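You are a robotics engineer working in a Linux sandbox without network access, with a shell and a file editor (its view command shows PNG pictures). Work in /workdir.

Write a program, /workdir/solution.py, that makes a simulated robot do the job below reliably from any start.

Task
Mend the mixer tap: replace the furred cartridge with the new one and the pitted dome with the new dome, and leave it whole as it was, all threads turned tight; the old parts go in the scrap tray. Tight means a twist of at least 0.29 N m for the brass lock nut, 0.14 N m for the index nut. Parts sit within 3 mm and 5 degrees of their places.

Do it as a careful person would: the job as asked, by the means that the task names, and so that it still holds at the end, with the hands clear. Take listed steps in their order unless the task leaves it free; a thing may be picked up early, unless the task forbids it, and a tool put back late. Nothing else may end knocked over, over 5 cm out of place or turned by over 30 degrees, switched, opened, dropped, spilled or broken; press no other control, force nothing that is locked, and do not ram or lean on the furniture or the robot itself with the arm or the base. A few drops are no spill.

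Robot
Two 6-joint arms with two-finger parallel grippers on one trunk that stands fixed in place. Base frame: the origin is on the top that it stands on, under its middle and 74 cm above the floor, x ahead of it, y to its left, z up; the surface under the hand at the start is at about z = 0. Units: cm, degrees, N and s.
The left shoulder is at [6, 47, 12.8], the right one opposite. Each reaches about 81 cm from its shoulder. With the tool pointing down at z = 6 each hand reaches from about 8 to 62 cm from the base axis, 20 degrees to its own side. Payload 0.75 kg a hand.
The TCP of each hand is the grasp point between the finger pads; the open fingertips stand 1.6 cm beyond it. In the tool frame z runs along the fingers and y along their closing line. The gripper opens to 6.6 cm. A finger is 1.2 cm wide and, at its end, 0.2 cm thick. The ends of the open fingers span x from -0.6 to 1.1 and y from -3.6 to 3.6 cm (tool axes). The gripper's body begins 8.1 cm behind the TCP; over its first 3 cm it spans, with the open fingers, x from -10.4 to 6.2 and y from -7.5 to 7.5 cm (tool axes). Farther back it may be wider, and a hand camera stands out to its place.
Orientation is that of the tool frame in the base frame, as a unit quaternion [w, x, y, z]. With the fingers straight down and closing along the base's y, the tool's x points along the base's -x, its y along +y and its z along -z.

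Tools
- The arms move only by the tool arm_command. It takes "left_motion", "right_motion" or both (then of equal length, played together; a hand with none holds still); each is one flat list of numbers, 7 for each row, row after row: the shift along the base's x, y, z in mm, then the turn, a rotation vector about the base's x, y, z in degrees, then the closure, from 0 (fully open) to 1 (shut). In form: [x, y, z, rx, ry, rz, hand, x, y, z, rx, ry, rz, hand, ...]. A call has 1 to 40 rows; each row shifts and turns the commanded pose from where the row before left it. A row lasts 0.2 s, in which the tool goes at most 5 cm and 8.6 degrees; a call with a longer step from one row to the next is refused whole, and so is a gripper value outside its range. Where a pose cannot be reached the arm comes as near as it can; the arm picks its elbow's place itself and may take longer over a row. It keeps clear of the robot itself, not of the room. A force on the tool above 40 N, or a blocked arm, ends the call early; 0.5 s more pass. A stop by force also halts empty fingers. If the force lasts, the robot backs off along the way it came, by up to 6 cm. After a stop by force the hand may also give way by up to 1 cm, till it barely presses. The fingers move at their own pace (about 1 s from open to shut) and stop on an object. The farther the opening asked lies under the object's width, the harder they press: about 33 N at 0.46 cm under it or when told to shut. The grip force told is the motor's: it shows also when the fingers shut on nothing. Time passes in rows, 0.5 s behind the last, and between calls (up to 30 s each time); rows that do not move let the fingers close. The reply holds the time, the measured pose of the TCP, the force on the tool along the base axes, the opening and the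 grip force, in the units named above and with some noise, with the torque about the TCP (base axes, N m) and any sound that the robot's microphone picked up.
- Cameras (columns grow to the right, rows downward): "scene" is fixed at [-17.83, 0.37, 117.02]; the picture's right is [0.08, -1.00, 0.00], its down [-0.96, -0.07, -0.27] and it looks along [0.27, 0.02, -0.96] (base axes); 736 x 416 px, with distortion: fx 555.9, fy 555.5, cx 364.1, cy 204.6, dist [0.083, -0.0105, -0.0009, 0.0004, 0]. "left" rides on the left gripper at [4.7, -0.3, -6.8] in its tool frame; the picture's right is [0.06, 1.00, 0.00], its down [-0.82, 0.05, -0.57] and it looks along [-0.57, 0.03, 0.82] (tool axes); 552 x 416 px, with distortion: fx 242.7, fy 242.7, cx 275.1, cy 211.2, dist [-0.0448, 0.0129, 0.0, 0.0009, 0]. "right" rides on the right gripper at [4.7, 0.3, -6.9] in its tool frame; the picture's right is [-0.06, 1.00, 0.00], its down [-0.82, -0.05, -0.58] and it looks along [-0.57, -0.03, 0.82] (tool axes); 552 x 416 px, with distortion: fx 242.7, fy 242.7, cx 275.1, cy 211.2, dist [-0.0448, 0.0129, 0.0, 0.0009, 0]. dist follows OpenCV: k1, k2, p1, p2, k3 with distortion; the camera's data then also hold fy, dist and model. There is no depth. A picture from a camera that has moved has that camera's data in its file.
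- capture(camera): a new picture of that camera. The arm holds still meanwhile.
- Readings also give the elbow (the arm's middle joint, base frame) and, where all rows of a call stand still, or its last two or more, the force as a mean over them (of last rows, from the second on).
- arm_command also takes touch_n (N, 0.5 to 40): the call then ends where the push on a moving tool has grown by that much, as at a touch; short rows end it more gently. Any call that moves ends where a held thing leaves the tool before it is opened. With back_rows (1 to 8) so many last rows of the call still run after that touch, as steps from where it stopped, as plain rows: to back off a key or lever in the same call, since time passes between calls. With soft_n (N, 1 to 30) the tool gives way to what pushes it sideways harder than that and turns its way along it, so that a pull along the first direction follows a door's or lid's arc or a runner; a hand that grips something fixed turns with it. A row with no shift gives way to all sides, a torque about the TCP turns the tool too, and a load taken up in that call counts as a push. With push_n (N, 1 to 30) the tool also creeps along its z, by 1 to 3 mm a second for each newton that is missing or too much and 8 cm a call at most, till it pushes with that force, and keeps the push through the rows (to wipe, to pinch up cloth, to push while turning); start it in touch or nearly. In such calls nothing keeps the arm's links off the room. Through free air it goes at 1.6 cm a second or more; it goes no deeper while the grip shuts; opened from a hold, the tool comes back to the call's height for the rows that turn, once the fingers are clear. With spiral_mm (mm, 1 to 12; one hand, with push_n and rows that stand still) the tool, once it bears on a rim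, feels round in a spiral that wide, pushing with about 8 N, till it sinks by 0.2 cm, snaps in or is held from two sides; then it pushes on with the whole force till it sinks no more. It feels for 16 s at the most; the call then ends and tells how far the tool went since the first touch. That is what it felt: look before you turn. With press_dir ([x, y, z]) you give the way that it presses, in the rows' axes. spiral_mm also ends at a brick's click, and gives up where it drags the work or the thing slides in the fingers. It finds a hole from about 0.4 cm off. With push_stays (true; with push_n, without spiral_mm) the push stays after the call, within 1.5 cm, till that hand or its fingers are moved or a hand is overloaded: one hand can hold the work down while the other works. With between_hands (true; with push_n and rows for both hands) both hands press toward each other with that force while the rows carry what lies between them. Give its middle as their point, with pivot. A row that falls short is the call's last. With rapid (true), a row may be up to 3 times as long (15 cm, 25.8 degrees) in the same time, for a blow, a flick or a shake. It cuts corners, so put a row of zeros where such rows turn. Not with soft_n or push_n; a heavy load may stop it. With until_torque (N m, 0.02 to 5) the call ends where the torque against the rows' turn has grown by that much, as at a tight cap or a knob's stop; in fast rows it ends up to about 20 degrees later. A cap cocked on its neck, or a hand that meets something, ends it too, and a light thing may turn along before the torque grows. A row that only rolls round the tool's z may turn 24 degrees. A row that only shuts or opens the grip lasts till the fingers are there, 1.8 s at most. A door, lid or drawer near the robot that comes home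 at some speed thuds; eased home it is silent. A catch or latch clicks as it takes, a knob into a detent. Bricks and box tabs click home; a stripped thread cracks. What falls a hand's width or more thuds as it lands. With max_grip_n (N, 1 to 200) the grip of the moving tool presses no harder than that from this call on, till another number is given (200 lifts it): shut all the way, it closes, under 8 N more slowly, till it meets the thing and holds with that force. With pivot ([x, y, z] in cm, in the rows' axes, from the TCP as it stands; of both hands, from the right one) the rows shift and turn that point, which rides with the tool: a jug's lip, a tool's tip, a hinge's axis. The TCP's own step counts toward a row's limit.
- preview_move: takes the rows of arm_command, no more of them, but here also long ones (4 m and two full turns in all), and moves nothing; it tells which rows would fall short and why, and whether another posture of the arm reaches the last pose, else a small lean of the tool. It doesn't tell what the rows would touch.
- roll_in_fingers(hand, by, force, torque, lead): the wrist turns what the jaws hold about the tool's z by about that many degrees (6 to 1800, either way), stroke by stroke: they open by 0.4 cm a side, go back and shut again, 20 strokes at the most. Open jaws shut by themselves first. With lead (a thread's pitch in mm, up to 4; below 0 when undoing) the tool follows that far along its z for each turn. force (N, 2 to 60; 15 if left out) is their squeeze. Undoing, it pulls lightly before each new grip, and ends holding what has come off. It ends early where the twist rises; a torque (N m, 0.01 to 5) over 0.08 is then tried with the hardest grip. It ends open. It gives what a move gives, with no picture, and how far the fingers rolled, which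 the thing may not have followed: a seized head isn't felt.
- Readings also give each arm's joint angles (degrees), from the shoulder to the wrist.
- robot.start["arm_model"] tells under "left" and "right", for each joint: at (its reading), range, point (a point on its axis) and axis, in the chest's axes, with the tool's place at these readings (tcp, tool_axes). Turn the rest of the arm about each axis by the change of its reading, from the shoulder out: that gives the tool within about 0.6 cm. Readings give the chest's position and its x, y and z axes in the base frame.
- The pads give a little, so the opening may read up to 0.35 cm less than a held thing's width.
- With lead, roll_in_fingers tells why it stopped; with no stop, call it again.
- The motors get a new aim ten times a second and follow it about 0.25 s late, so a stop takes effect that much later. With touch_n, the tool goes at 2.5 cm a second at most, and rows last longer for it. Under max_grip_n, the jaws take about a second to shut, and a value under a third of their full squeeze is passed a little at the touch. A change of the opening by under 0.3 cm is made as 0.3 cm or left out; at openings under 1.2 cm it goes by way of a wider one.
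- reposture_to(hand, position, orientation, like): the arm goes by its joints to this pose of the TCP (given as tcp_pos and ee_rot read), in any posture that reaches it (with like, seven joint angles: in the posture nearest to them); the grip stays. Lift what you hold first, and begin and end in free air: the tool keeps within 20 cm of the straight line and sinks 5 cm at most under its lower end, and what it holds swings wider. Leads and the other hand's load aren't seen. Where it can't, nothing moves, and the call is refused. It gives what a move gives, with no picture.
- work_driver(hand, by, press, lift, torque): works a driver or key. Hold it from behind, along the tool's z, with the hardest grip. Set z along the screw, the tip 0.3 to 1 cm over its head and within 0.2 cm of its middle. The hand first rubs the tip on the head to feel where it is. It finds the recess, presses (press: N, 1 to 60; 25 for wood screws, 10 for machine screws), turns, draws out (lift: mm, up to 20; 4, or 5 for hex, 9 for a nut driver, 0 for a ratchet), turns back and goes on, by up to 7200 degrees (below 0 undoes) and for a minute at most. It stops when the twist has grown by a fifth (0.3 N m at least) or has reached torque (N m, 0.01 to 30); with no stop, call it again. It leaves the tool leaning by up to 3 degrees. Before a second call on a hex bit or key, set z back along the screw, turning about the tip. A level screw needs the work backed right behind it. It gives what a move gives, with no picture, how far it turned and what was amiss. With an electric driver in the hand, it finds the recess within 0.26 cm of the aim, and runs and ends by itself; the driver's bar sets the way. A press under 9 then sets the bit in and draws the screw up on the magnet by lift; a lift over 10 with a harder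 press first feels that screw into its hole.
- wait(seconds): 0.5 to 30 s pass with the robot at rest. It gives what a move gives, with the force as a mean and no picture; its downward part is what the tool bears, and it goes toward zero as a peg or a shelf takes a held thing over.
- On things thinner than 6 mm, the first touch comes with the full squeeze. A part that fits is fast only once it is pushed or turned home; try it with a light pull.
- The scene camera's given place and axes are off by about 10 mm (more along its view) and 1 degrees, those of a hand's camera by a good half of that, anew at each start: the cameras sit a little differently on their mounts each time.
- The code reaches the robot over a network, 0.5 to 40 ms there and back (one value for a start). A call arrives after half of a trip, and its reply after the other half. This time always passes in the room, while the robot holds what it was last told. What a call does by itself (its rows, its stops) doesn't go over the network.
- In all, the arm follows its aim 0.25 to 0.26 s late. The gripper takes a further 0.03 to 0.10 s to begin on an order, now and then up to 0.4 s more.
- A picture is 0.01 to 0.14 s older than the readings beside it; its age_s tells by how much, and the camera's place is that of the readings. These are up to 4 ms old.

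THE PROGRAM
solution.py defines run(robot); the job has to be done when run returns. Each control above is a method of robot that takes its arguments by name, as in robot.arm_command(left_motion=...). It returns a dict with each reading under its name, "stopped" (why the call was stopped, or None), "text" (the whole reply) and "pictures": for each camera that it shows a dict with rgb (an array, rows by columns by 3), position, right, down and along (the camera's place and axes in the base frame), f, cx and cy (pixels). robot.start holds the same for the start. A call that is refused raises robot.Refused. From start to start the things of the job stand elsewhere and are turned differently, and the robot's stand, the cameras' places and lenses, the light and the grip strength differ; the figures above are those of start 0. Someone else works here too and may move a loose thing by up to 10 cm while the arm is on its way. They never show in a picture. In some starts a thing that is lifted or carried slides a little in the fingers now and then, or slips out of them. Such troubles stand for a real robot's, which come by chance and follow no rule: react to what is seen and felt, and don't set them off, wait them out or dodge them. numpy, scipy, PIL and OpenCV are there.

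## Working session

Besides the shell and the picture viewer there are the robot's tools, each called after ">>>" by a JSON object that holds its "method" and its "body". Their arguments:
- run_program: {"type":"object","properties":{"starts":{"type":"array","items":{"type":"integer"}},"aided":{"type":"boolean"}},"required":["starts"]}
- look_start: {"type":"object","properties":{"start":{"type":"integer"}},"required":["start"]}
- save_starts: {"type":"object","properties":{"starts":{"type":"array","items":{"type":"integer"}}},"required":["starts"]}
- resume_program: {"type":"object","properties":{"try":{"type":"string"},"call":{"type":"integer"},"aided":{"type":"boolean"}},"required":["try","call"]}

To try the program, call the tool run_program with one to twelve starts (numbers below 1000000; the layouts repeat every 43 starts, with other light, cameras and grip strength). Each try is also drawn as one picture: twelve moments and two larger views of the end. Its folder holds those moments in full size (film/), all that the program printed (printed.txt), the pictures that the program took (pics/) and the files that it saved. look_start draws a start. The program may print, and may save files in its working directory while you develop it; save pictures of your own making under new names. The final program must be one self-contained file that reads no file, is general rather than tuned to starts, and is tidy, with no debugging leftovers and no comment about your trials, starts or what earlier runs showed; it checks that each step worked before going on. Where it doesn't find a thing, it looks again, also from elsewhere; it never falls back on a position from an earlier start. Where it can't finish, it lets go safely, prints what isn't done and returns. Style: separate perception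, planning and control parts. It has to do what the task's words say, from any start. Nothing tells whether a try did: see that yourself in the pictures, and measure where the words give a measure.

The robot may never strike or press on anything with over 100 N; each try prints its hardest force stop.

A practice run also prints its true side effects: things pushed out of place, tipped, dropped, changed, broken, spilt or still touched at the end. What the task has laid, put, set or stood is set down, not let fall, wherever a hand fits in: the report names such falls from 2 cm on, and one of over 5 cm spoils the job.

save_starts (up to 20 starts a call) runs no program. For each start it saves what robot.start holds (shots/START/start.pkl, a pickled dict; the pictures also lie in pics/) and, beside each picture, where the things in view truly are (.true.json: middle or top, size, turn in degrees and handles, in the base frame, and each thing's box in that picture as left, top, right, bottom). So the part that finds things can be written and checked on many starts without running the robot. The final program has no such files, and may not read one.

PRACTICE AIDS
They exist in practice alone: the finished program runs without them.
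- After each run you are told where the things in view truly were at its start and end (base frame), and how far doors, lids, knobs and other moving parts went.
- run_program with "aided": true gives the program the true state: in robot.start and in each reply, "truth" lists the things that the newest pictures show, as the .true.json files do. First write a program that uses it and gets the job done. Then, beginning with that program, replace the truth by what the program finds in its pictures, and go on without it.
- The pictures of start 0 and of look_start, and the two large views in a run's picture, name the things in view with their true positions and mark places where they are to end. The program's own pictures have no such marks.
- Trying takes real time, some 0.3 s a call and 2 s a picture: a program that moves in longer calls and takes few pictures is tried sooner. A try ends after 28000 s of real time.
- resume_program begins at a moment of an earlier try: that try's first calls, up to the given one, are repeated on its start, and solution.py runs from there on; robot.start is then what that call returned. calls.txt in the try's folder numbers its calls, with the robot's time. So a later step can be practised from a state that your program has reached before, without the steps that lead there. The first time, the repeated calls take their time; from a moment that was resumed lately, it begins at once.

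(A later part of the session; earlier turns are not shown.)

```bash
cd /workdir/dev && cat p1_see.py
```

```text
# ======================================================================================
# Perception
# ======================================================================================


def ramp(values, low, high):
    return np.clip((values - low) / (high - low), 0.0, 1.0)


def sample(image, pixels):
    """The image at these pixels, interpolated; 0 outside it."""
    flat = np.asarray(pixels, np.float32).reshape(-1, 2)
    width = 1024
    padded = np.resize(flat, (-(-max(len(flat), 1) // width) * width, 2)).reshape(-1, width, 2)
    values = cv2.remap(image, padded, None, cv2.INTER_LINEAR, borderMode=cv2.BORDER_CONSTANT, borderValue=0)
    return values.reshape(-1, *image.shape[2:])[:len(flat)].reshape(*np.shape(pixels)[:-1], *image.shape[2:])


def square_grid(reach, step):
    side = np.arange(-int(reach / step), int(reach / step) + 1) * step
    return np.stack(np.meshgrid(side, side), -1)


class View:
    """A picture with its camera: colours relative to the wooden top, and the run of its edges."""

    def __init__(self, rgb, lens, camera, covered=(), joints=None):
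        self.lens, self.camera, self.joints = lens, camera, joints
        self.rgb = cv2.GaussianBlur(rgb.astype(np.float32), (0, 0), 0.7)
        mask = np.ones(rgb.shape[:2], np.uint8)
        for polygon in covered:
            cv2.fillPoly(mask, [np.round(polygon).astype(np.int32)], 0)
        self.open = cv2.erode(mask, np.ones((7, 7), np.uint8), borderValue=0).astype(np.float32)
        tone = np.log(self.rgb + 8)
        self.paints = self._paints(tone)
        dx, dy = (cv2.Sobel(tone, cv2.CV_32F, *order, scale=1 / 8) for order in ((1, 0), (0, 1)))
        run = np.stack([(dx * dx - dy * dy).mean(2), (2 * dx * dy).mean(2), (dx * dx + dy * dy).mean(2)], -1)
        run = cv2.GaussianBlur(run, (0, 0), 0.7)
        self.grain = run[..., :2] / (run[..., 2:] + 0.05 ** 2) * self.open[..., None]

    def _paints(self, tone):
        blue, green = tone[..., 2] - tone[..., 0], tone[..., 1] - tone[..., 0]
        wood = (blue > -1.1) & (blue < -0.45) & (np.abs(green - 0.38 * blue) < 0.1) & (self.open > 0)
        wood_blue, wood_green = (np.median(blue[wood]), np.median(green[wood])) if wood.sum() > 500 else (-0.73, -0.28)
        self.blueness = cool = blue - wood_blue
        tint = green - wood_green - 0.42 * cool
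        paints = {
            "wood": ramp(np.abs(cool), 0.33, 0.23) * ramp(np.abs(tint), 0.10, 0.05),
            "grey": ramp(cool, 0.18, 0.33) * ramp(cool, 1.05, 0.85) * ramp(np.abs(tint), 0.16, 0.10),
            "blue": ramp(cool, 0.8, 1.05) * ramp(tint, -0.25, -0.12),
            "red": ramp(tint, -0.12, -0.25),
            "green": ramp(tint, 0.04, 0.11) * ramp(cool, 0.12, 0.3) * ramp(cool, 1.1, 0.9),
            "brass": ramp(tint, 0.05, 0.12) * ramp(cool, 0.2, 0.0),
        }
        light = tone.mean(2)
        paints["white"] = paints["grey"] * ramp(light - np.median(light[wood] if wood.any() else light), -0.2, 0.0)
        return {name: (paint * self.open).astype(np.float32) for name, paint in paints.items()}

    def pixels(self, points):
        local = self.camera.to_local(points)
        return np.where(local[..., 2:] > 1.0, self.lens.project(local), -1e4)

    def on_level(self, pixels, z):
        """Where the rays through these pixels meet the level z."""
        rays = self.lens.rays(pixels) @ self.camera.R.T
        return self.camera.p + rays * ((z - self.camera.p[2]) / np.minimum(rays[:, 2], -1e-3))[:, None]

    def shows(self, paint, points):
        return sample(self.paints[paint], self.pixels(points))

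    def sees(self, points):
        return sample(self.open, self.pixels(points))

    def edges_near(self, pixels, normals, reach):
        """The strongest edge across each normal: its place, and whether there is one."""
        steps = np.arange(-reach - 0.75, reach + 0.76, 0.25)
        colours = sample(self.rgb, pixels[:, None] + normals[:, None] * steps[:, None])
        contrast = np.linalg.norm(colours[:, 6:] - colours[:, :-6], axis=2)
        contrast = cv2.GaussianBlur(contrast, (5, 1), 0)
        best = contrast.argmax(1)
        found = (best > 0) & (best < contrast.shape[1] - 1) & (contrast.max(1) > 9) & (sample(self.open, pixels) > 0.9)
        return pixels + normals * steps[3:-3][best][:, None], found


class Shape:
    """A turned part standing on z = 0. A row of its profile, from the foot to the top's middle,
    is (radius, height, whether a rim shows there, the paint up to the next row). `bars` are
    further straight edges."""

    SPACING = 0.2

    def __init__(self, profile, bars=()):
        corners = np.array([row[:2] for row in profile], float)
        self.radii, self.heights = corners.T
        self.radius, self.height = self.radii.max(), self.heights.max()
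        self.face = self.heights[self.radii > 0.5 * self.radius].max()
        self.bars = np.array(bars, float)
        steps = np.diff(corners, axis=0)
        normals = np.vstack([[0, -1], unit(steps[:, ::-1] * [1, -1]), [0, 1]])
        self.rings = [(self._ring(r, z, self.SPACING), rim, normals[k:k + 2]) for k, (r, z, rim, _) in enumerate(profile) if r > 0]
        self.walls = np.array([(*point, -step[0] / step[1]) for corner, step in zip(corners, steps) if step[1] > 0.3
                               for point in self._along(corner, step, self.SPACING)])
        patches = {}
        for corner, step, (_, _, _, paint) in zip(corners, steps, profile):
            for r, z in self._along(corner, step, 0.3 * self.radius) if paint else ():
                patches.setdefault(paint, []).append(self._ring(r, z, 0.3 * self.radius))
        self.patches = {paint: np.vstack(rings) for paint, rings in patches.items()}

    @staticmethod
    def _along(first, step, spacing):
        count = int(np.linalg.norm(step) / spacing) + 1
        return first + step * (np.arange(count)[:, None] + 0.5) / count

    @staticmethod
    def _ring(radius, z, spacing):
        count = max(8, int(2 * np.pi * radius / spacing))
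        angles = 2 * np.pi * (np.arange(count) + 0.5) / count
        return np.c_[radius * np.cos(angles), radius * np.sin(angles), np.full(count, z)]

    def in_sight(self, points, eye):
        """Which of these points of the part it doesn't hide itself."""
        way = points[:, None] + unit(eye - points)[:, None] * np.geomspace(0.1, 8, 14)[:, None]
        outer = np.interp(way[..., 2], self.heights + np.arange(len(self.heights)) * 1e-6, self.radii, 0, 0)
        return ~(np.linalg.norm(way[..., :2], axis=2) < outer - 0.03).any(1)

    def outline(self, eye):
        """Points of the edges that show from `eye`, and the edges' directions there."""
        points, runs = [], []
        for ring, rim, normals in self.rings:
            sight = eye - ring
            facing = np.c_[(sight[:, :2] * unit(ring[:, :2])).sum(1), sight[:, 2]] @ normals.T > 0
            points.append(ring[rim | (facing[:, 0] != facing[:, 1])])
            runs.append(np.cross(UP, points[-1]))
        r, z, slope = self.walls.T
        cosine = (r + slope * (z - eye[2])) / max(np.linalg.norm(eye[:2]), 1e-3)
        grazed = np.abs(cosine) < 1
        for side in (1, -1):
            angle = np.arctan2(eye[1], eye[0]) + side * np.arccos(cosine[grazed])
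            outward = np.c_[np.cos(angle), np.sin(angle)]
            points.append(np.c_[outward * r[grazed, None], z[grazed]])
            runs.append(np.cross(np.c_[outward, slope[grazed]], points[-1] - eye))
        for first, last in self.bars:
            points.append(self._along(first, last - first, self.SPACING))
            runs.append(np.tile(last - first, (len(points[-1]), 1)))
        points, runs = np.vstack(points), unit(np.vstack(runs))
        shown = self.in_sight(points, eye)
        return points[shown], runs[shown]


def shoulder(radius, height, rounding, paint, steps=3):
    """Profile rows of a rounded edge, from the wall to just short of the top face."""
    return [(radius - rounding * (1 - np.cos(a)), height - rounding * (1 - np.sin(a)), False, paint)
            for a in np.arange(steps) * np.pi / 2 / steps]


def dome_shape(wall, top):
    return Shape([(2.75, 0, True, wall), *shoulder(2.75, 4.4, 1.2, top, 5), (1.55, 4.4, False, top), (1.3, 4.4, True, None)])


def cartridge_shape(head, stem):
    return Shape([(1.75, 0, True, None), (1.75, 2.85, bool(head), head), (1.75, 5.05, False, head), (1.6, 5.2, False, head),
                  (1.2, 5.2, False, head), (1.2, 6.3, False, head), (1.1, 6.4, False, head), (0.46, 6.4, True, stem),
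                  (0.46, 8.3, False, stem), (0.22, 8.45, False, stem), (0.22, 10.0, False, None)])


class Part:
    """A part of the tap: how high its foot sits on the tap, and where and how wide it is gripped."""

    def __init__(self, name, shape, seat, grip, width):
        self.name, self.shape, self.seat, self.grip, self.width = name, shape, seat, grip, width


INDEX_NUT = Part("index nut", Shape([
    (1.2, 0, True, None), *shoulder(1.2, 1.6, 0.25, None, 2), (0.9, 1.6, True, "red"), (0.65, 1.6, True, None),
    (0.48, 1.6, True, "blue"), (0, 1.6, False, None)]), seat=19.7, grip=2.0, width=2.3)
LEVER = Part("lever", Shape([
    (2.2, 0, True, None), *shoulder(2.2, 2.4, 0.35, None, 2), (1.85, 2.4, True, "grey"), (0.3, 2.4, True, None)],
    bars=[[(2.5, y, 2.2), (9, y, 3.3)] for y in (0.9, -0.9)]), seat=17.3, grip=2.0, width=4.34)
LOCK_NUT = Part("lock nut", Shape([
    (2.37, 0, True, None), (2.37, 3.1, True, "brass"), (2.2, 3.3, False, "brass"), (1.3, 3.3, True, None)]),
    seat=13.0, grip=2.7, width=4.7)
OLD_DOME = Part("pitted dome", dome_shape("green", "green"), seat=12.9, grip=3.0, width=5.35)
NEW_DOME = Part("new dome", dome_shape(None, "grey"), seat=12.9, grip=3.0, width=5.35)
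OLD_CARTRIDGE = Part("furred cartridge", cartridge_shape(None, "brass"), seat=10.6, grip=5.5, width=3.37)
NEW_CARTRIDGE = Part("new cartridge", cartridge_shape("blue", None), seat=10.6, grip=5.5, width=3.37)
TAP_BODY = Shape([(2.7, 0, False, None), (2.7, 12.9, True, None), (2.0, 12.9, False, "brass"), (2.0, 13.9, True, "brass"),
                  (1.8, 13.9, True, None)])
MAST_FOOT = Shape([(5.1, 0, True, "grey"), (5.1, 4.2, True, "grey"), (4.5, 4.2, False, None), (3.6, 4.2, False, None),
                   (3.6, 7.0, False, None)])
MAST_PLACE = np.array([-0.7, 0.0, 0.0])
BOARD_HEIGHT, BOARD_HALF, SPOUT_HEADING = 4.3, np.array([4.5, 7.8]), 120.0
TRAY_FLOOR, TRAY_RIM, TRAY_HALF = 0.4, 2.5, 6.2

Sighting = namedtuple("Sighting", "pose score")


def standing(point, yaw=0.0):
    return Pose(np.array(point, float), turn(UP * yaw))


def drawn(view, shape, pose):
    """The part's outline at `pose`: points in its own frame, their pixels and the normals there."""
    points, runs = shape.outline(pose.to_local(view.camera.p))
    pixels = view.pixels(pose.to_world(points))
    along = view.pixels(pose.to_world(points + 0.01 * runs)) - pixels
    along /= np.linalg.norm(along, axis=1, keepdims=True) + 1e-9
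    return points, pixels, np.c_[along[:, 1], -along[:, 0]]


def edge_match(view, pixels, normals):
    """How well the picture's edges run along an outline; leading axes of `pixels` are hypotheses."""
    doubled = np.c_[normals[:, 0] ** 2 - normals[:, 1] ** 2, 2 * normals[:, 0] * normals[:, 1]]
    seen = np.maximum(sample(view.open, pixels).sum(-1), 0.6 * len(normals) + 1)
    return (sample(view.grain, pixels) * doubled).sum((-1, -2)) / seen


def paint_share(view, paint, points):
    """How much of these points shows the paint; leading axes of `points` are hypotheses."""
    pixels = view.pixels(points)
    seen = np.maximum(sample(view.open, pixels).sum(-1), 0.6 * points.shape[-2] + 1e-3)
    return sample(view.paints[paint], pixels).sum(-1) / seen


def judge(view, shape, pose):
    """From 0 to 1: how well both the outline and the colours of the part show at `pose`."""
    eye = pose.to_local(view.camera.p)
    colours = [paint_share(view, paint, pose.to_world(points[shape.in_sight(points, eye)]))
               for paint, points in shape.patches.items()]
    return float(max(edge_match(view, *drawn(view, shape, pose)[1:]), 0.0) * ramp(min(colours), 0.1, 0.55))


def align(view, shape, pose, reach, depth):
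    """Shift the part across the line of sight, and by up to `depth` along it, to the best match."""
    _, pixels, normals = drawn(view, shape, pose)
    middle = view.camera.to_local(pose.to_world(UP * shape.face))
    centre, distance = view.lens.project(middle), np.linalg.norm(middle)
    reach *= view.lens.f / max(middle[2], 3.0)
    shifts = square_grid(reach + 1.5, max(1.2, reach / 12)).reshape(-1, 2)
    steps = min(int(depth / distance / 0.035), 10)
    best = (-1.0, 1.0, np.zeros(2))
    for scale in 1 + 0.035 * np.arange(-steps, steps + 1):
        scores = edge_match(view, centre + (pixels - centre) / scale + shifts[:, None], normals)
        if scores.max() > best[0]:
            best = (scores.max(), scale, shifts[scores.argmax()])
    moved = unit(view.lens.rays(centre + best[2])[0]) * distance * best[1]
    return pose.shifted(view.camera.R @ (moved - middle))


def spin(views, shape, pose, reach=180.0):
    """Turn the part about its own axis to where its bars match best."""
    poses = [Pose(pose.p, pose.R @ turn(UP * angle)) for angle in np.arange(-reach, reach, 1.5)]
    points = np.vstack([np.linspace(first, last, 20) for first, last in shape.bars])
    runs = np.repeat(shape.bars[:, 1] - shape.bars[:, 0], 20, axis=0)
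    inside = np.linspace(*shape.bars.mean(0), 20)

    def match(view, turned):
        pixels = view.pixels(turned.to_world(points))
        along = view.pixels(turned.to_world(points + 1e-3 * runs)) - pixels
        normals = along[:, ::-1] * [1, -1] / (np.linalg.norm(along, axis=1, keepdims=True) + 1e-9)
        return edge_match(view, pixels, normals) + paint_share(view, "grey", turned.to_world(inside))

    return max(poses, key=lambda turned: sum(match(view, turned) for view in views))


def refine(views, shape, pose, prior, spread):
    """Fit the outline to the edges. `spread`: how far the place and the turn may lie from `prior`."""
    spread = np.maximum(np.asarray(spread, float), 1e-3)
    middle = UP * shape.face

    def moved(x):
        rotation = turn(x[3:]) @ pose.R
        return Pose(pose.to_world(middle) + x[:3] - rotation @ middle, rotation)

    def misfit(x):
        now = moved(x)
        gaps = np.concatenate([((view.pixels(now.to_world(points)) - edges) * normals).sum(1)
                               for view, points, edges, normals in pairs])
        stray = np.r_[now.to_world(middle) - prior.to_world(middle), rotvec_of(now.R @ prior.R.T)] / spread
        return np.r_[np.sign(gaps) * np.sqrt(np.log1p((gaps / 0.7) ** 2)) * 0.7, stray]

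    x = np.zeros(6)
    for reach in (3.0, 2.0, 1.5):
        pairs = []
        for view in views:
            points, pixels, normals = drawn(view, shape, moved(x))
            edges, found = view.edges_near(pixels, normals, reach)
            pairs.append((view, points[found], edges[found], normals[found]))
        x = least_squares(misfit, x, x_scale=np.minimum(spread, [0.3, 0.3, 0.3, 3, 3, 3]), max_nfev=12).x
    return moved(x)


def colour_seeds(view, shape, near, reach, count):
    """Places around `near`, on its level, where the part's colours stand out from their surroundings."""
    grid = square_grid(reach, 0.25 * shape.radius)
    places = np.dstack([grid, np.zeros(grid.shape[:2])]) + near.p
    shown = view.sees(places + near.R[:, 2] * shape.face) > 0
    turned = Pose(np.zeros(3), near.R)
    around = turned.to_world([level(a) * 1.6 * shape.radius + UP * shape.face for a in range(0, 360, 30)])
    contrast = np.zeros(grid.shape[:2], np.float32)
    for paint, points in shape.patches.items():
        points = turned.to_world(points[::len(points) // 40 + 1])
        inner, outer = (paint_share(view, paint, places[shown][:, None] + ring) for ring in (points, around))
        contrast[shown] += (inner - 0.6 * outer) / len(shape.patches)
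    peaks = np.argwhere((contrast >= cv2.dilate(contrast, np.ones((5, 5), np.uint8))) & (contrast > 0.15))
    peaks = sorted(map(tuple, peaks), key=lambda peak: -contrast[peak])[:count]
    return [Pose(places[peak], near.R) for peak in peaks]


def find(view, shape, near, reach, depth=0.3, count=6):
    """Sightings of a part within `reach` of the pose `near` and `depth` of its level, the best first."""
    sightings = []
    for seed in colour_seeds(view, shape, near, reach, count):
        pose = align(view, shape, seed, 0.3 * shape.radius, depth)
        if len(shape.bars):
            pose = spin([view], shape, pose)
        spread = [3, 3, depth / 2, 0, 0, 10 if len(shape.bars) else 0]
        pose = refine([view], shape, pose, Pose(seed.p, pose.R), spread)
        sightings.append(Sighting(pose, judge(view, shape, pose)))
    return sorted(sightings, key=lambda sighting: -sighting.score)


def find_held(view, shape, expected):
    """A sighting of the held part, in a level frame at the fingers whose y runs along their closing line."""
    pose = align(view, shape, expected, 1.0, 1.5)
    if len(shape.bars):
        pose = spin([view], shape, pose, 20.0)
    centred = Pose(pose.p * [1, 0, 1], pose.R)
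    pose = refine([view], shape, pose, centred, [1, 0.1, 1, 0.5, 2.0, 10 if len(shape.bars) else 0])
    return Sighting(pose, judge(view, shape, pose))


def spot_is_bare(view, shape, pose):
    grid = square_grid(shape.radius + 1.5, 0.4).reshape(-1, 2)
    disc = np.c_[grid, np.zeros(len(grid))][np.linalg.norm(grid, axis=1) < shape.radius + 1.5]
    return paint_share(view, "wood", pose.to_world(disc)) > 0.93


def find_tray(views, near, reach):
    """The red tray's pose, or None unless the pictures show all of its rim."""
    step = 0.25
    grid = square_grid(reach, step)
    places = np.dstack([grid, np.zeros(grid.shape[:2])]) + at_height(near, TRAY_RIM)
    red, wood = (np.max([view.shows(paint, places) for view in views], 0) > 0.5 for paint in ("red", "wood"))
    unseen = np.max([view.sees(places) for view in views], 0) < 0.5
    count, labels, stats, _ = cv2.connectedComponentsWithStats(cv2.dilate((red & ~wood).astype(np.uint8), None))
    if count < 2:
        return None
    tray = (labels == 1 + stats[1:, cv2.CC_STAT_AREA].argmax()) & red & ~wood
    centre, sides, angle = cv2.minAreaRect(places[tray][:, :2].astype(np.float32))
    cut_off = cv2.dilate(tray.astype(np.uint8), None)[unseen].sum() * step > 12
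    if cut_off or min(sides) < 2 * TRAY_HALF - 0.5 or max(sides) > 2 * TRAY_HALF + 4:
        return None
    return standing((*centre, 0), angle + (90 if sides[1] > sides[0] else 0))


def finger_shadows(lens, mount, opening):
    """The two parts of a hand camera's picture that the fingers cover."""
    shadows = []
    for side in (1, -1):
        corners = np.array([[-2.7, 0.6, -5.4], [-0.1, 0, 1.6], [0.9, 0, 1.6], [0.9, 0.2, 1.55], [1.85, 2.3, -3.2]])
        pixels = lens.project(mount.to_local((corners + [0, opening / 2, 0]) * [1, side, 1]))
        heel = pixels[1] + unit(pixels[0] - pixels[1]) * 900
        shadows.append(np.vstack([heel, pixels[1:], pixels[-1] + [[side * 25, -22], [side * 900, -60], [side * 900, 900]]]))
    return shadows


class Calibration:
    """Finds an arm's errors, and the tap's place, from pictures of the fingers and of the tap."""

    FINGER_EDGES = [([0.886, 0.198, 1.54], [1.83, 2.285, -3.2], np.linspace(0.03, 0.7, 14), 1),
                    ([0.856, 0.007, 1.596], [-0.074, -0.007, 1.565], np.linspace(0.25, 0.75, 5), -1),
                    ([-0.097, -0.006, 1.608], [-2.647, 0.709, -5.373], np.linspace(0.02, 0.9, 16), -1)]
    SCREWS = np.array([[x, y, BOARD_HEIGHT] for x in (3.4, -3.4) for y in (6.6, -6.6)])
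    SPREAD = np.array([1.5, 1, 1, 3, 2, 3, 0.6, 0.5, 0.6, 0.4, 0.4, 0.4])

    def __init__(self, model):
        self.model = model
        self.finger_marks, self.marks = None, []
        self.tap, self.tap_guess, self.tap_spread = np.zeros(3), np.zeros(3), np.ones(3)

    def expect_tap(self, pose, spread, yaw_spread):
        self.tap = np.r_[pose.p[:2], heading(pose.R[:, 0])]
        self.tap_guess, self.tap_spread = self.tap.copy(), np.array([spread, spread, yaw_spread])

    def tap_pose(self, tap=None):
        x, y, yaw = self.tap if tap is None else tap
        return standing((x, y, 0), yaw)

    def _finger_outline(self, mount, opening):
        """Pixels along the fingers' edges, and the outward normals there."""
        points, runs = [], []
        for side, (first, last, shares, outward) in itertools.product((1, -1), self.FINGER_EDGES):
            run = np.subtract(last, first)
            points.append((first + run * shares[:, None] + [0, opening / 2, 0]) * [1, side, 1])
            runs.append(np.tile(run * [1, side, 1] * side * outward * 1e-3, (len(shares), 1)))
        points, runs = np.vstack(points), np.vstack(runs)
        pixels = self.model.lens.project(mount.to_local(points))
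        along = unit(self.model.lens.project(mount.to_local(points + runs)) - pixels)
        return pixels, along[:, ::-1] * [1, -1]

    def fit_fingers(self, rgb, opening):
        """Place the camera on the hand by the fingers' edges; returns the share of them that fits."""
        grey = cv2.GaussianBlur(rgb.astype(np.float32).mean(2), (0, 0), 0.7)
        tone, mount = np.log(grey + 15), self.model.given_mount

        def contrast(shift):
            pixels, normals = self._finger_outline(mount.shifted(shift), opening)
            return np.clip(sample(tone, pixels + 4 * normals) - sample(tone, pixels - 4 * normals), -0.2, 0.7).mean()

        shifts = itertools.product(np.linspace(-1.8, 1.8, 19), np.linspace(-1.4, 1.4, 15), np.linspace(-2, 2, 11))
        self.model.errors[6:] = np.r_[max(shifts, key=contrast), 0, 0, 0]
        for reach in (9, 4, 2):
            pixels, normals = self._finger_outline(self.model.mount(), opening)
            across = pixels[:, None] + normals[:, None] * np.arange(-reach, reach + 0.01, 0.1)[:, None]
            rise = sample(grey, across + normals[:, None]) - sample(grey, across - normals[:, None])
            best = rise.argmax(1)
            inside = np.all((pixels > 12) & (pixels < np.array(grey.shape[::-1]) - 12), axis=1)
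            found = (best > 0) & (best < rise.shape[1] - 1) & (rise.max(1) > 15) & inside
            self.finger_marks = (opening, across[np.arange(len(best)), best], normals, found)
            self.solve()
        return float(np.sum(np.abs(self._finger_misfit(self.model.errors)) < 1.0) / inside.sum())

    def _finger_misfit(self, errors):
        opening, edges, normals, found = self.finger_marks
        return ((self._finger_outline(self.model.mount(errors), opening)[0] - edges) * normals).sum(1)[found]

    def _mark_misfit(self, errors, tap):
        gaps = [self.model.lens.project(self.model.camera(joints, errors).to_local(self.tap_pose(tap).to_world(points))) - pixels
                for joints, points, pixels in self.marks]
        return np.vstack([np.zeros((0, 2)), *gaps])

    def solve(self):
        def misfit(x):
            return np.r_[x[:12] / self.SPREAD, (x[12:] - self.tap_guess) / self.tap_spread,
                         self._finger_misfit(x[:12]), 2 * self._mark_misfit(x[:12], x[12:]).ravel()]

        x = least_squares(misfit, np.r_[self.model.errors, self.tap], loss="soft_l1", f_scale=1.5, max_nfev=25).x
        self.model.errors, self.tap = x[:12], x[12:]

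    def _screws_in(self, view, reach):
        """The board's screws that show near their expected places: points of the tap, and pixels."""
        blobs = cv2.GaussianBlur(view.blueness, (0, 0), 1.4) - cv2.GaussianBlur(view.blueness, (0, 0), 4)
        around = 8 * np.array([level(a)[:2] for a in range(0, 360, 30)])
        marks = []
        for point, pixel in zip(self.SCREWS, view.pixels(self.tap_pose().to_world(self.SCREWS))):
            window = np.round(pixel) + square_grid(reach, 1.0).reshape(-1, 2)
            peak = window[sample(blobs, window).argmax()]
            top, sides = sample(blobs, peak[None])[0], sample(blobs, peak + np.array([[[-1, 0], [1, 0]], [[0, -1], [0, 1]]]))
            if top > max(0.08, sides.max()) and sample(view.paints["wood"], peak + around).min() > 0.4:
                marks.append((point, peak + (sides[:, 0] - sides[:, 1]) / (2 * (sides.sum(1) - 2 * top))))
        return marks

    def fit_tap(self, views, shape, height, reach, screws):
        """Fit to the tap's topmost part, whose foot is at `height`, and to the screws within so many pixels."""
        self.marks = []
        for view in views:
            view.camera = self.model.camera(view.joints)
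            marks = self._screws_in(view, screws) if screws else []
            for seen in find(view, shape, self.tap_pose().shifted(UP * height), reach, depth=0.6 * reach, count=2)[:1]:
                if seen.score > 0.25:
                    marks.append((UP * (height + shape.face), view.pixels(seen.pose.to_world(UP * shape.face))))
            if marks:
                self.marks.append((view.joints, *map(np.array, zip(*marks))))
        self.solve()
        for view in views:
            view.camera = self.model.camera(view.joints)

    def quality(self):
        """How many marks fit to within a pixel."""
        return int(np.sum(np.linalg.norm(self._mark_misfit(self.model.errors, self.tap), axis=1) < 1.0))

    def swing(self, angle):
        """Turn the whole calibrated frame about the shoulder, which pictures of the tap leave open."""
        pivot = at_height(self.model.chain.shoulder, 0)
        self.model.errors[0] += angle
        self.tap = np.r_[(turn(UP * angle) @ (self.tap_pose().p - pivot) + pivot)[:2], self.tap[2] + angle]
```

```bash
cd /workdir/dev && cat p2_plan.py p3_arm.py
```

```text
# ======================================================================================
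# Planning
# ======================================================================================

Grasp = namedtuple("Grasp", "pose room cost")


def column(centre, radius, top, bottom=0.0):
    """Points on the wall of an upright cylinder."""
    ring = np.array([level(a) for a in np.arange(0, 360, min(60.0, 40.0 / radius))]) * radius
    return np.vstack([ring + at_height(centre, z) for z in np.arange(top, bottom, -1.0)])


def slab(pose, xs, ys, top):
    """Points that fill the upper part of a block."""
    sides = [np.linspace(low, high, int(high - low) + 2) for low, high in (xs, ys)]
    return pose.to_world(list(itertools.product(*sides, np.arange(top, max(0, top - 4), -1.5))))


def surface(shape, pose):
    bars = [np.linspace(first, last, 10) for first, last in shape.bars]
    walls = [column((0, 0), r, z, z - 0.1) for r, z, _ in shape.walls[::3]]
    return pose.to_world(np.vstack([ring[::3] for ring, _, _ in shape.rings] + walls + bars))


class Bench:
    """What is known of the work place: the tap, the parts, and where the top is bare."""

    TALL, LOW = 29.0, 3.0

    def __init__(self):
        self.tap, self.tray, self.lever_heading = None, None, None
        self.mounted = [OLD_CARTRIDGE, LOCK_NUT, OLD_DOME, LEVER, INDEX_NUT]
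        self.loose = {}
        self.cells = np.stack(np.meshgrid(np.arange(-14.0, 80), np.arange(-72.0, 48), [0.0], indexing="ij"), -1)[:, :, 0]
        self.seen, self.bare, self.white = (np.zeros(self.cells.shape[:2], bool) for _ in range(3))
        self.taken_spots = []

    def note(self, view):
        near = np.linalg.norm(self.cells - view.camera.p, axis=2) < 3.2 * view.camera.p[2]
        self.seen |= near & (view.sees(self.cells) > 0.9)
        self.bare |= near & (view.shows("wood", self.cells) > 0.6)
        self.white |= near & (view.shows("white", self.cells) > 0.5)

    def seat(self, part, axis=None):
        return standing(at_height(self.tap.p if axis is None else axis, part.seat), self.lever_heading)

    @property
    def top(self):
        return max([TAP_BODY.height] + [part.seat + part.shape.height + (1.0 if part is LEVER else 0) for part in self.mounted])

    def fixtures(self):
        spout = self.tap @ standing((0, 0, 0), SPOUT_HEADING)
        pole = [column(MAST_PLACE - [0.36 * (z - 8), 0, 0], 2.3, z, z - 1) for z in range(11, 50)]
        return np.vstack([
            slab(self.tap, BOARD_HALF[0] * np.array([-1, 1]), BOARD_HALF[1] * np.array([-1, 1]), BOARD_HEIGHT),
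            slab(self.tap, (4.5, 12), (-4.5, 4.5), 1.5), slab(spout, (0, 12.3), (-1.7, 1.7), 11.0), surface(TAP_BODY, self.tap),
            column(MAST_PLACE, 5.1, 4.2), column(MAST_PLACE, 4.4, 6.5, 4), column(MAST_PLACE, 3.3, 10.5, 6), *pole])

    def things(self, without=None):
        points = [self.fixtures()]
        points += [surface(part.shape, self.seat(part)) for part in self.mounted if part is not without]
        points += [surface(part.shape, pose) for part, pose in self.loose.items() if part is not without]
        if self.tray is not None:
            side = np.linspace(-TRAY_HALF, TRAY_HALF, 18)
            points += [(self.tray @ standing((0, 0, 0), yaw)).to_world([(TRAY_HALF, y, TRAY_RIM) for y in side])
                       for yaw in (0, 90, 180, 270)]
        return np.vstack(points)

    def clutter(self):
        """Points on whatever else covers the top: large white things count as tall, the rest as low."""
        known = cKDTree(self.things()[:, :2]).query(self.cells[..., :2])[0] < 2.2
        if self.tray is not None:
            known |= np.abs(self.tray.to_local(self.cells)).max(2) < TRAY_HALF
        covered = (self.seen & ~self.bare & ~known).astype(np.uint8)
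        white = cv2.morphologyEx(covered * self.white, cv2.MORPH_CLOSE, np.ones((5, 5), np.uint8))
        tall = cv2.morphologyEx(white, cv2.MORPH_OPEN, np.ones((7, 7), np.uint8))
        rim = (tall > 0) & (cv2.erode(tall, None, borderValue=1) == 0)
        low = cv2.morphologyEx(covered, cv2.MORPH_OPEN, np.ones((2, 2), np.uint8))
        return np.vstack([self.cells[low > 0] + UP * self.LOW, self.cells[::2, ::2][tall[::2, ::2] > 0] + UP * self.TALL,
                          *[self.cells[rim] + UP * z for z in np.arange(self.TALL, 2, -2.0)]])

    def obstacles(self, without=None):
        return np.vstack([self.things(without), self.clutter()]) if self.tap else np.zeros((0, 3))

    def in_tray(self, point, margin=0.0):
        return self.tray is not None and np.abs(self.tray.to_local(point)[:2]).max() < TRAY_HALF - margin

    def parking_spot(self, part, shoulder):
        """A roomy bare spot within easy reach, as the pose that the part is to have there."""
        points = np.vstack([self.obstacles(part), self.cells[~self.bare], *self.taken_spots])
        heights = np.minimum(points[:, 2], 12.0)
        trees = [(cKDTree(points[heights >= z][:, :2]), 0.3 * z) for z in (0, 4, 10)]
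        spots = self.cells[self.bare]
        reach = np.linalg.norm((spots - shoulder)[:, :2], axis=1)
        spots = spots[(reach > 25) & (reach < 45) & (spots[:, 0] > shoulder[0])]
        if self.tray is not None:
            spots = spots[np.abs(self.tray.to_local(spots)).max(1) > TRAY_HALF]
        options = []
        for turned in (0, 40, -40, 80, -80) if len(part.shape.bars) else (0,):
            yaws = np.arctan2(*(spots - shoulder).T[1::-1]) + np.radians(turned)
            ends = spots + np.c_[np.cos(yaws), np.sin(yaws), 0 * yaws] * (6.0 if len(part.shape.bars) else 0.0)
            room = np.min([tree.query(places[:, :2])[0] - extra for tree, extra in trees for places in (spots, ends)], 0)
            merit = np.minimum(room, 9.0) - 0.06 * np.linalg.norm(spots - self.tap.p, axis=1) - 0.005 * abs(turned)
            options += [(merit[k], room[k], spots[k], np.degrees(yaws[k])) for k in np.argsort(merit)[-1:]]
        _, room, spot, yaw = max(options, key=lambda option: option[0], default=(0, 0, None, 0))
        return standing(spot, yaw) if room > part.shape.radius + 1.5 else None

    def tray_spot(self, part):
        """The corner of the tray that is farthest from what lies in it."""
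        inset = TRAY_HALF - part.shape.radius - 1.3
        corners = self.tray.to_world([(x, y, TRAY_FLOOR) for x in (inset, -inset) for y in (inset, -inset)])
        others = [pose.p for other, pose in self.loose.items() if other is not part and self.in_tray(pose.p)]
        others = others + self.taken_spots or [self.tap.p]
        return standing(max(corners, key=lambda corner: min(np.linalg.norm(corner - other) for other in others)))


def clearance(model, q, opening, obstacles):
    """The least distance from the hand and the arm at these joint readings to the obstacles."""
    tool, joints, _ = model.chain.links(q + model.offsets)
    half = opening / 2
    boxes = np.array([[-0.6, 1.1, half, half + 0.6, 0.6, 1.6], [-1.1, 1.4, half, half + 1.3, -1.0, 0.6],
                      [-1.9, 2.0, half, half + 2.3, -3.2, -1.0], [-2.9, 2.9, half, half + 2.7, -7.8, -3.2],
                      [-2.5, 2.5, 0, 7.6, -11.0, -7.7], [3.0, 6.3, 0, 1.4, -10.5, -7.0],
                      [-11.5, -3.0, 0, 2.7, -14.5, -9.3], [-3.6, 3.6, 0, 3.6, -24.0, -8.5]])
    local = tool.to_local(obstacles)
    local = local[np.abs(local + [0, 0, 10]).max(1) < 18]
    local[:, 1] = np.abs(local[:, 1])
    outside = np.maximum(boxes[:, None, 0::2] - local, local - boxes[:, None, 1::2])
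    room = (np.linalg.norm(np.maximum(outside, 0), axis=2) + np.minimum(outside.max(2), 0)).min(initial=10.0)
    high = obstacles[obstacles[:, 2] > 8]
    for first, last in ((joints[1], joints[2]), (joints[2], joints[4])):
        share = np.clip((high - first) @ (last - first) / np.sum((last - first) ** 2), 0, 1)
        room = min(room, np.linalg.norm(high - first - share[:, None] * (last - first), axis=1).min() - 4.0)
    return room


def choose_grasp(model, obstacles, point, opening, yaws, pitches, lift_to):
    """The roomiest, plainest pose of the hand at `point` from which it can rise to the height `lift_to`."""
    outward = heading(point - model.chain.shoulder)
    options = sorted((0.025 * abs(pitch) + 0.002 * abs(wrap(yaw - outward)), yaw, pitch) for yaw in yaws for pitch in pitches)
    best = None
    for fuss, yaw, pitch in options:
        if best and best.cost < fuss - 2.5:
            break
        pose = hand_pose(point, yaw, pitch)
        q = model.joints_for(pose)
        if q is None or abs(q[5]) > 165 or model.joints_for(hand_pose(at_height(point, lift_to), yaw, pitch)) is None:
            continue
        room = clearance(model, q, opening, obstacles)
        cost = fuss - min(room, 2.5) + 2 * max(0.0, 1.2 - room)
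        if best is None or cost < best.cost:
            best = Grasp(pose, room, cost)
    return best


def viewpoint(model, target, yaw, height):
    """A reachable pose at this height whose camera has `target` in the clear part of its picture."""
    for pitch in range(0, 46, 5):
        pose = hand_pose(at_height(target, height), yaw, pitch)
        camera = (pose @ model.mount()).p
        ahead = (camera[2] - target[2]) * np.tan(np.radians(pitch + 13)) - (pose.p - camera) @ level(yaw)
        pose = pose.shifted(-level(yaw) * ahead)
        if model.joints_for(pose) is not None:
            return pose
    return None


def survey_poses(model):
    """High poses whose pictures cover the top around the arm: first the far part, then the near one."""
    shoulder = at_height(model.chain.shoulder, 0)
    inward = -np.sign(shoulder[1])
    return [hand_pose(shoulder + level(inward * swing) * 30 + UP * 35, inward * swing, pitch)
            for swing, pitch in ((30, 35), (60, 35), (90, 35), (95, 0), (60, 0), (25, 0), (-10, 0))]


def rest_pose(model):
    return hand_pose(at_height(model.chain.shoulder, 36) + level(0) * 24, 0)


def route(model, q, goal, height, opening, obstacles):
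    """The two poses above the start and the goal between which the hand crosses, as low as is safe."""
    start, best = model.tool(q), (-np.inf, None)
    for extra in (0, 4, 8, 12):
        z = max(height + extra, min(start.p[2], 36.0), goal.p[2])
        vias = [model.reaching(Pose(at_height(pose.p, z), pose.R)) for pose in (start, goal)]
        path = model.line(model.joints_for(vias[0]), vias[1], 2.5) if all(vias) else None
        if path is not None:
            room = min(clearance(model, joints, opening, obstacles) for joints in path) if len(obstacles) else 10.0
            if room > best[0] + 0.3:
                best = (room, vias)
            if room > 1.2:
                break
    return best[1]


# ======================================================================================
# Control
# ======================================================================================


class Trouble(Exception):
    """A step did not work."""


class Slipped(Trouble):
    """The held thing has left the fingers."""


class Arm:
    """Moves one arm in the calibrated frame.

    A joint follows its aim only outside a window of friction and sag. The arm keeps track of
    the aim, learns the edges of each window, and aims past the goal by the edge it moves on.
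    """

    WINDOWS = [[-0.3, -1.7, -1.1, -0.12, -0.25, -0.4], [0.25, -0.5, 0.1, 0.12, 0.1, 0.35]]
    GIVE = np.array([0.18, 0.18, 0.17, 2.0, 2.0, 2.0])  # degrees for each N m
    ROWS_PER_CALL = 40

    def __init__(self, robot, side, model):
        self.robot, self.side, self.model, self.chain = robot, side, model, model.chain
        self.edges = np.array(self.WINDOWS)
        self.held, self.heard = None, []
        self._read(robot.start)
        self.closure = float(np.clip(1 - self.width / MAX_OPENING, 0, 1))
        self.aim, self.anchored = self.q + self.edges.mean(0), False

    # --- readings ---

    def _read(self, reply):
        self.heard += [sound for line in reply["text"].splitlines() if line.startswith("heard:")
                       for sound in line[6:].replace(",", " ").split()]
        self.q = self.chain.joints_in(reply)
        self.width = reply[self.side + "_grip_width"]
        self.force = np.array(reply[self.side + "_wrist_force"])
        self.torque = np.array(reply[self.side + "_wrist_torque"])

    @property
    def pose(self):
        return self.model.tool(self.q)

    @property
    def twist(self):
        """The torque that the hand exerts about its own axis, joint friction included."""
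        return float(-self.torque @ self.chain.forward(self.q).R[:, 2])

    def steady_twist(self):
        readings = [self.twist]
        for _ in range(2):
            self.rest(1)
            readings.append(self.twist)
        return float(np.mean(readings))

    def wrist_friction(self):
        """In free air: what the twist reads when the hand turns clockwise against nothing."""
        way = -1 if self.q[5] > 0 else 1
        self.roll(min(way, 0) * 24 - 6)
        readings = []
        for _ in range(3):
            self.roll(8.0)
            readings.append(self.steady_twist())
        return float(np.mean(readings))

    def _call(self, name, **arguments):
        """Returns False where the robot ended the call early and dropped its aim."""
        reply = getattr(self.robot, name)(**arguments)
        self._read(reply)
        complete = not reply["stopped"] and "commanded pose is now" not in reply["text"]
        if not complete:
            self.aim, self.anchored = self.q.copy(), False
        if self.held is not None and self.width < self.held - 0.45:
            self.held = None
            raise Slipped("the part left the fingers")
        return complete

    def _send(self, rows, **options):
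        for first in range(0, len(rows), self.ROWS_PER_CALL):
            motion = [float(v) for row in rows[first:first + self.ROWS_PER_CALL] for v in (*row, self.closure)]
            if not self._call("arm_command", **{self.side + "_motion": motion}, **options):
                return False
        return True

    def _follow(self, aims, **options):
        """Lead the aim through these joint angles, one row each where the row limits allow."""
        rows, q, pose = [], self.aim, self.chain.forward(self.aim)
        for aim in aims:
            end = self.chain.forward(aim)
            parts = int(max(np.linalg.norm(end.p - pose.p) / 4.5, np.linalg.norm(rotvec_of(end.R @ pose.R.T)) / 8.2)) + 1
            for k in range(1, parts + 1):
                step = self.chain.forward(q + (aim - q) * k / parts)
                rows.append(np.r_[(step.p - pose.p) * 10, rotvec_of(step.R @ pose.R.T)])
                pose = step
            q = aim
        self.aim = np.array(q)
        return self._send(rows, **options)

    def anchor(self):
        """In free air: give the robot an absolute aim, so that it is known exactly again."""
        self.edges = np.array(self.WINDOWS)
        self.edges[:, 1] += 0.03 * (45 - np.linalg.norm((self.pose.p - self.chain.shoulder)[:2]))
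        aim = self.q + self.edges.mean(0)
        aim[2] = max(aim[2], Chain.STRAIGHT_ELBOW)
        pose = self.chain.forward(aim)
        x, y, z, w = Rotation.from_matrix(pose.R).as_quat()
        self.aim, self.anchored = aim, True
        self._call("reposture_to", hand=self.side, position=[float(v) for v in pose.p],
                   orientation=[float(v) for v in (w, x, y, z)], like=[float(v) for v in np.insert(aim * self.chain.signs, 2, 0.0)])

    # --- moves ---

    def travel(self, path, learn=True, **options):
        """Run through these joint readings, each joint aimed on the edge that it moves on."""
        lag, last, aims = self.aim - self.q, self.q, []
        ways = np.zeros(6)
        for q in path:
            moving = np.abs(q - last) > 0.04
            if not aims:
                moving &= np.abs(path[min(2, len(path) - 1)] - last) > 0.07
            ways = np.where(moving, np.sign(q - last), ways)
            lag = np.where(moving, np.where(ways > 0, self.edges[1], self.edges[0]), lag)
            if not aims:
                aims.append(last + lag)
            last = np.where(moving, q, last)
            aims.append(last + lag)
        before = self.q
        complete = self._follow(aims, **options)
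        if complete and learn:
            self._learn(ways, self.q - before)
        return complete

    def _learn(self, ways, moved):
        lag = self.aim - self.q
        for joint in np.flatnonzero(ways):
            side = int(ways[joint] > 0)
            change = np.clip(lag[joint] - self.edges[side, joint], -0.8, 0.8)
            if abs(moved[joint]) > 0.1 or change * ways[joint] > 0:
                self.edges[side, joint] += 0.7 * change
            if abs(moved[joint]) > 4 and joint in (1, 2):
                self.edges[1 - side, joint] += 0.5 * change

    def glide(self, goal, step=3.0, **options):
        """Move the tool to `goal` along a straight line, `step` cm to a row."""
        path = self.model.line(self.q, goal, step)
        if path is None:
            raise Trouble("a pose is out of reach")
        return self.travel(path, **options)

    def error(self, goal, point=(0, 0, 0)):
        return goal.to_world(point) - self.pose.to_world(point)

    def settle(self, goal, point=(0, 0, 0), within=0.04, tries=8):
        """Bring a point of the tool to where it is at `goal`; the last bit with the wrist alone."""
        for _ in range(tries):
            error = self.error(goal, point)
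            lean = np.linalg.norm(rotvec_of(goal.R @ self.pose.R.T)[:2])
            if np.linalg.norm(error[:2]) > max(0.3, within) or abs(error[2]) > 0.25 or lean > 1.2:
                self.glide(goal, step=1.0)
            elif np.linalg.norm(error[:2]) > within:
                self.nudge(error, point)
            else:
                return True
        return np.linalg.norm(self.error(goal, point)[:2]) < 2 * within

    def nudge(self, shift, point=(0, 0, 0)):
        """Shift a point of the tool sideways by a little, with the two light wrist joints."""
        pose, points, axes = self.chain.links(self.q + self.model.offsets)
        jacobian = np.cross(axes[3:5], pose.to_world(point) - points[3:5])[:, :2].T
        q = self.q.copy()
        q[3:5] += np.clip(np.degrees(np.linalg.lstsq(jacobian, shift[:2], rcond=None)[0]), -1.5, 1.5)
        return self.travel([q])

    def lean(self, goal, force):
        """Aim at `goal` while the tool also presses down with about `force` (below 0: pulls up)."""
        q = self.chain.inverse(goal, self.q + self.model.offsets)
        if q is None:
            raise Trouble("a pose is out of reach")
        pose, points, axes = self.chain.links(q)
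        torques = np.cross(axes, (pose.p - points) / 100) @ (-UP * force)
        q -= self.model.offsets
        way = np.clip((q - self.q) / 0.1 + torques / 2, -1, 1)
        lag = self.edges.mean(0) + way * (self.edges[1] - self.edges[0]) / 2
        self.anchored = False
        return self._follow([(self.aim + q + lag + self.GIVE * torques) / 2, q + lag + self.GIVE * torques])

    def slide(self, goal, limit, step=0.3, until=None):
        """Go straight down or up to `goal` with at most `limit` N, or `until` that sound; returns the shortfall."""
        way = np.sign(goal.p[2] - self.pose.p[2])
        force = 0.0
        for _ in range(60):
            z = self.pose.p[2]
            left = (goal.p[2] - z) * way
            if left < 0.05 or until in self.heard:
                break
            ahead = min(step, left)
            self.lean(Pose(at_height(goal.p, z + way * ahead), goal.R), -way * force)
            gone = (self.pose.p[2] - z) * way
            if gone < 0.15 * ahead + 0.01 and (-way * self.force[2] - 3.0 > limit or force > 1.6 * limit):
                break
            force = max(0.0, force + np.clip(3.0 * (1 - gone / ahead), -8.0, 0.25 * limit + 0.5))
        return (goal.p[2] - self.pose.p[2]) * way

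    def relax(self):
        """Stop pressing or pulling."""
        self._follow([(self.aim + self.q + self.edges.mean(0)) / 2, self.q + self.edges.mean(0)])

    def press(self, shift, step=0.25):
        """Move the aim itself, which sets the force on whatever the tool bears against."""
        pose, rows = self.chain.forward(self.aim), int(np.linalg.norm(shift) / step) + 1
        aims = [self.aim]
        for k in range(1, rows + 1):
            aims.append(self.chain.inverse(pose.shifted(np.asarray(shift) * k / rows), aims[-1]))
            if aims[-1] is None:
                raise Trouble("a pose is out of reach")
        self.anchored = False
        return self._follow(aims[1:])

    def roll(self, angle, step=23.0):
        """Turn about the tool's own axis; positive is clockwise as the hand sees it."""
        rows = int(np.ceil(abs(angle) / step))
        axis = self.chain.forward(self.aim).R[:, 2]
        self.aim = self.aim + np.r_[np.zeros(5), angle]
        return self._send([np.r_[0, 0, 0, axis * angle / rows]] * rows)

    def rest(self, rows=3):
        return self._send([np.zeros(6)] * rows)

    def open(self, width=MAX_OPENING):
        self.held, self.closure = None, float(np.clip(1 - width / MAX_OPENING, 0, 1))
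        self.rest(1)

    def close(self, force):
        """Shut the fingers on a thing; returns its width."""
        self.held, self.closure = None, 1.0
        self._send([np.zeros(6)], max_grip_n=force)
        return self.width
```

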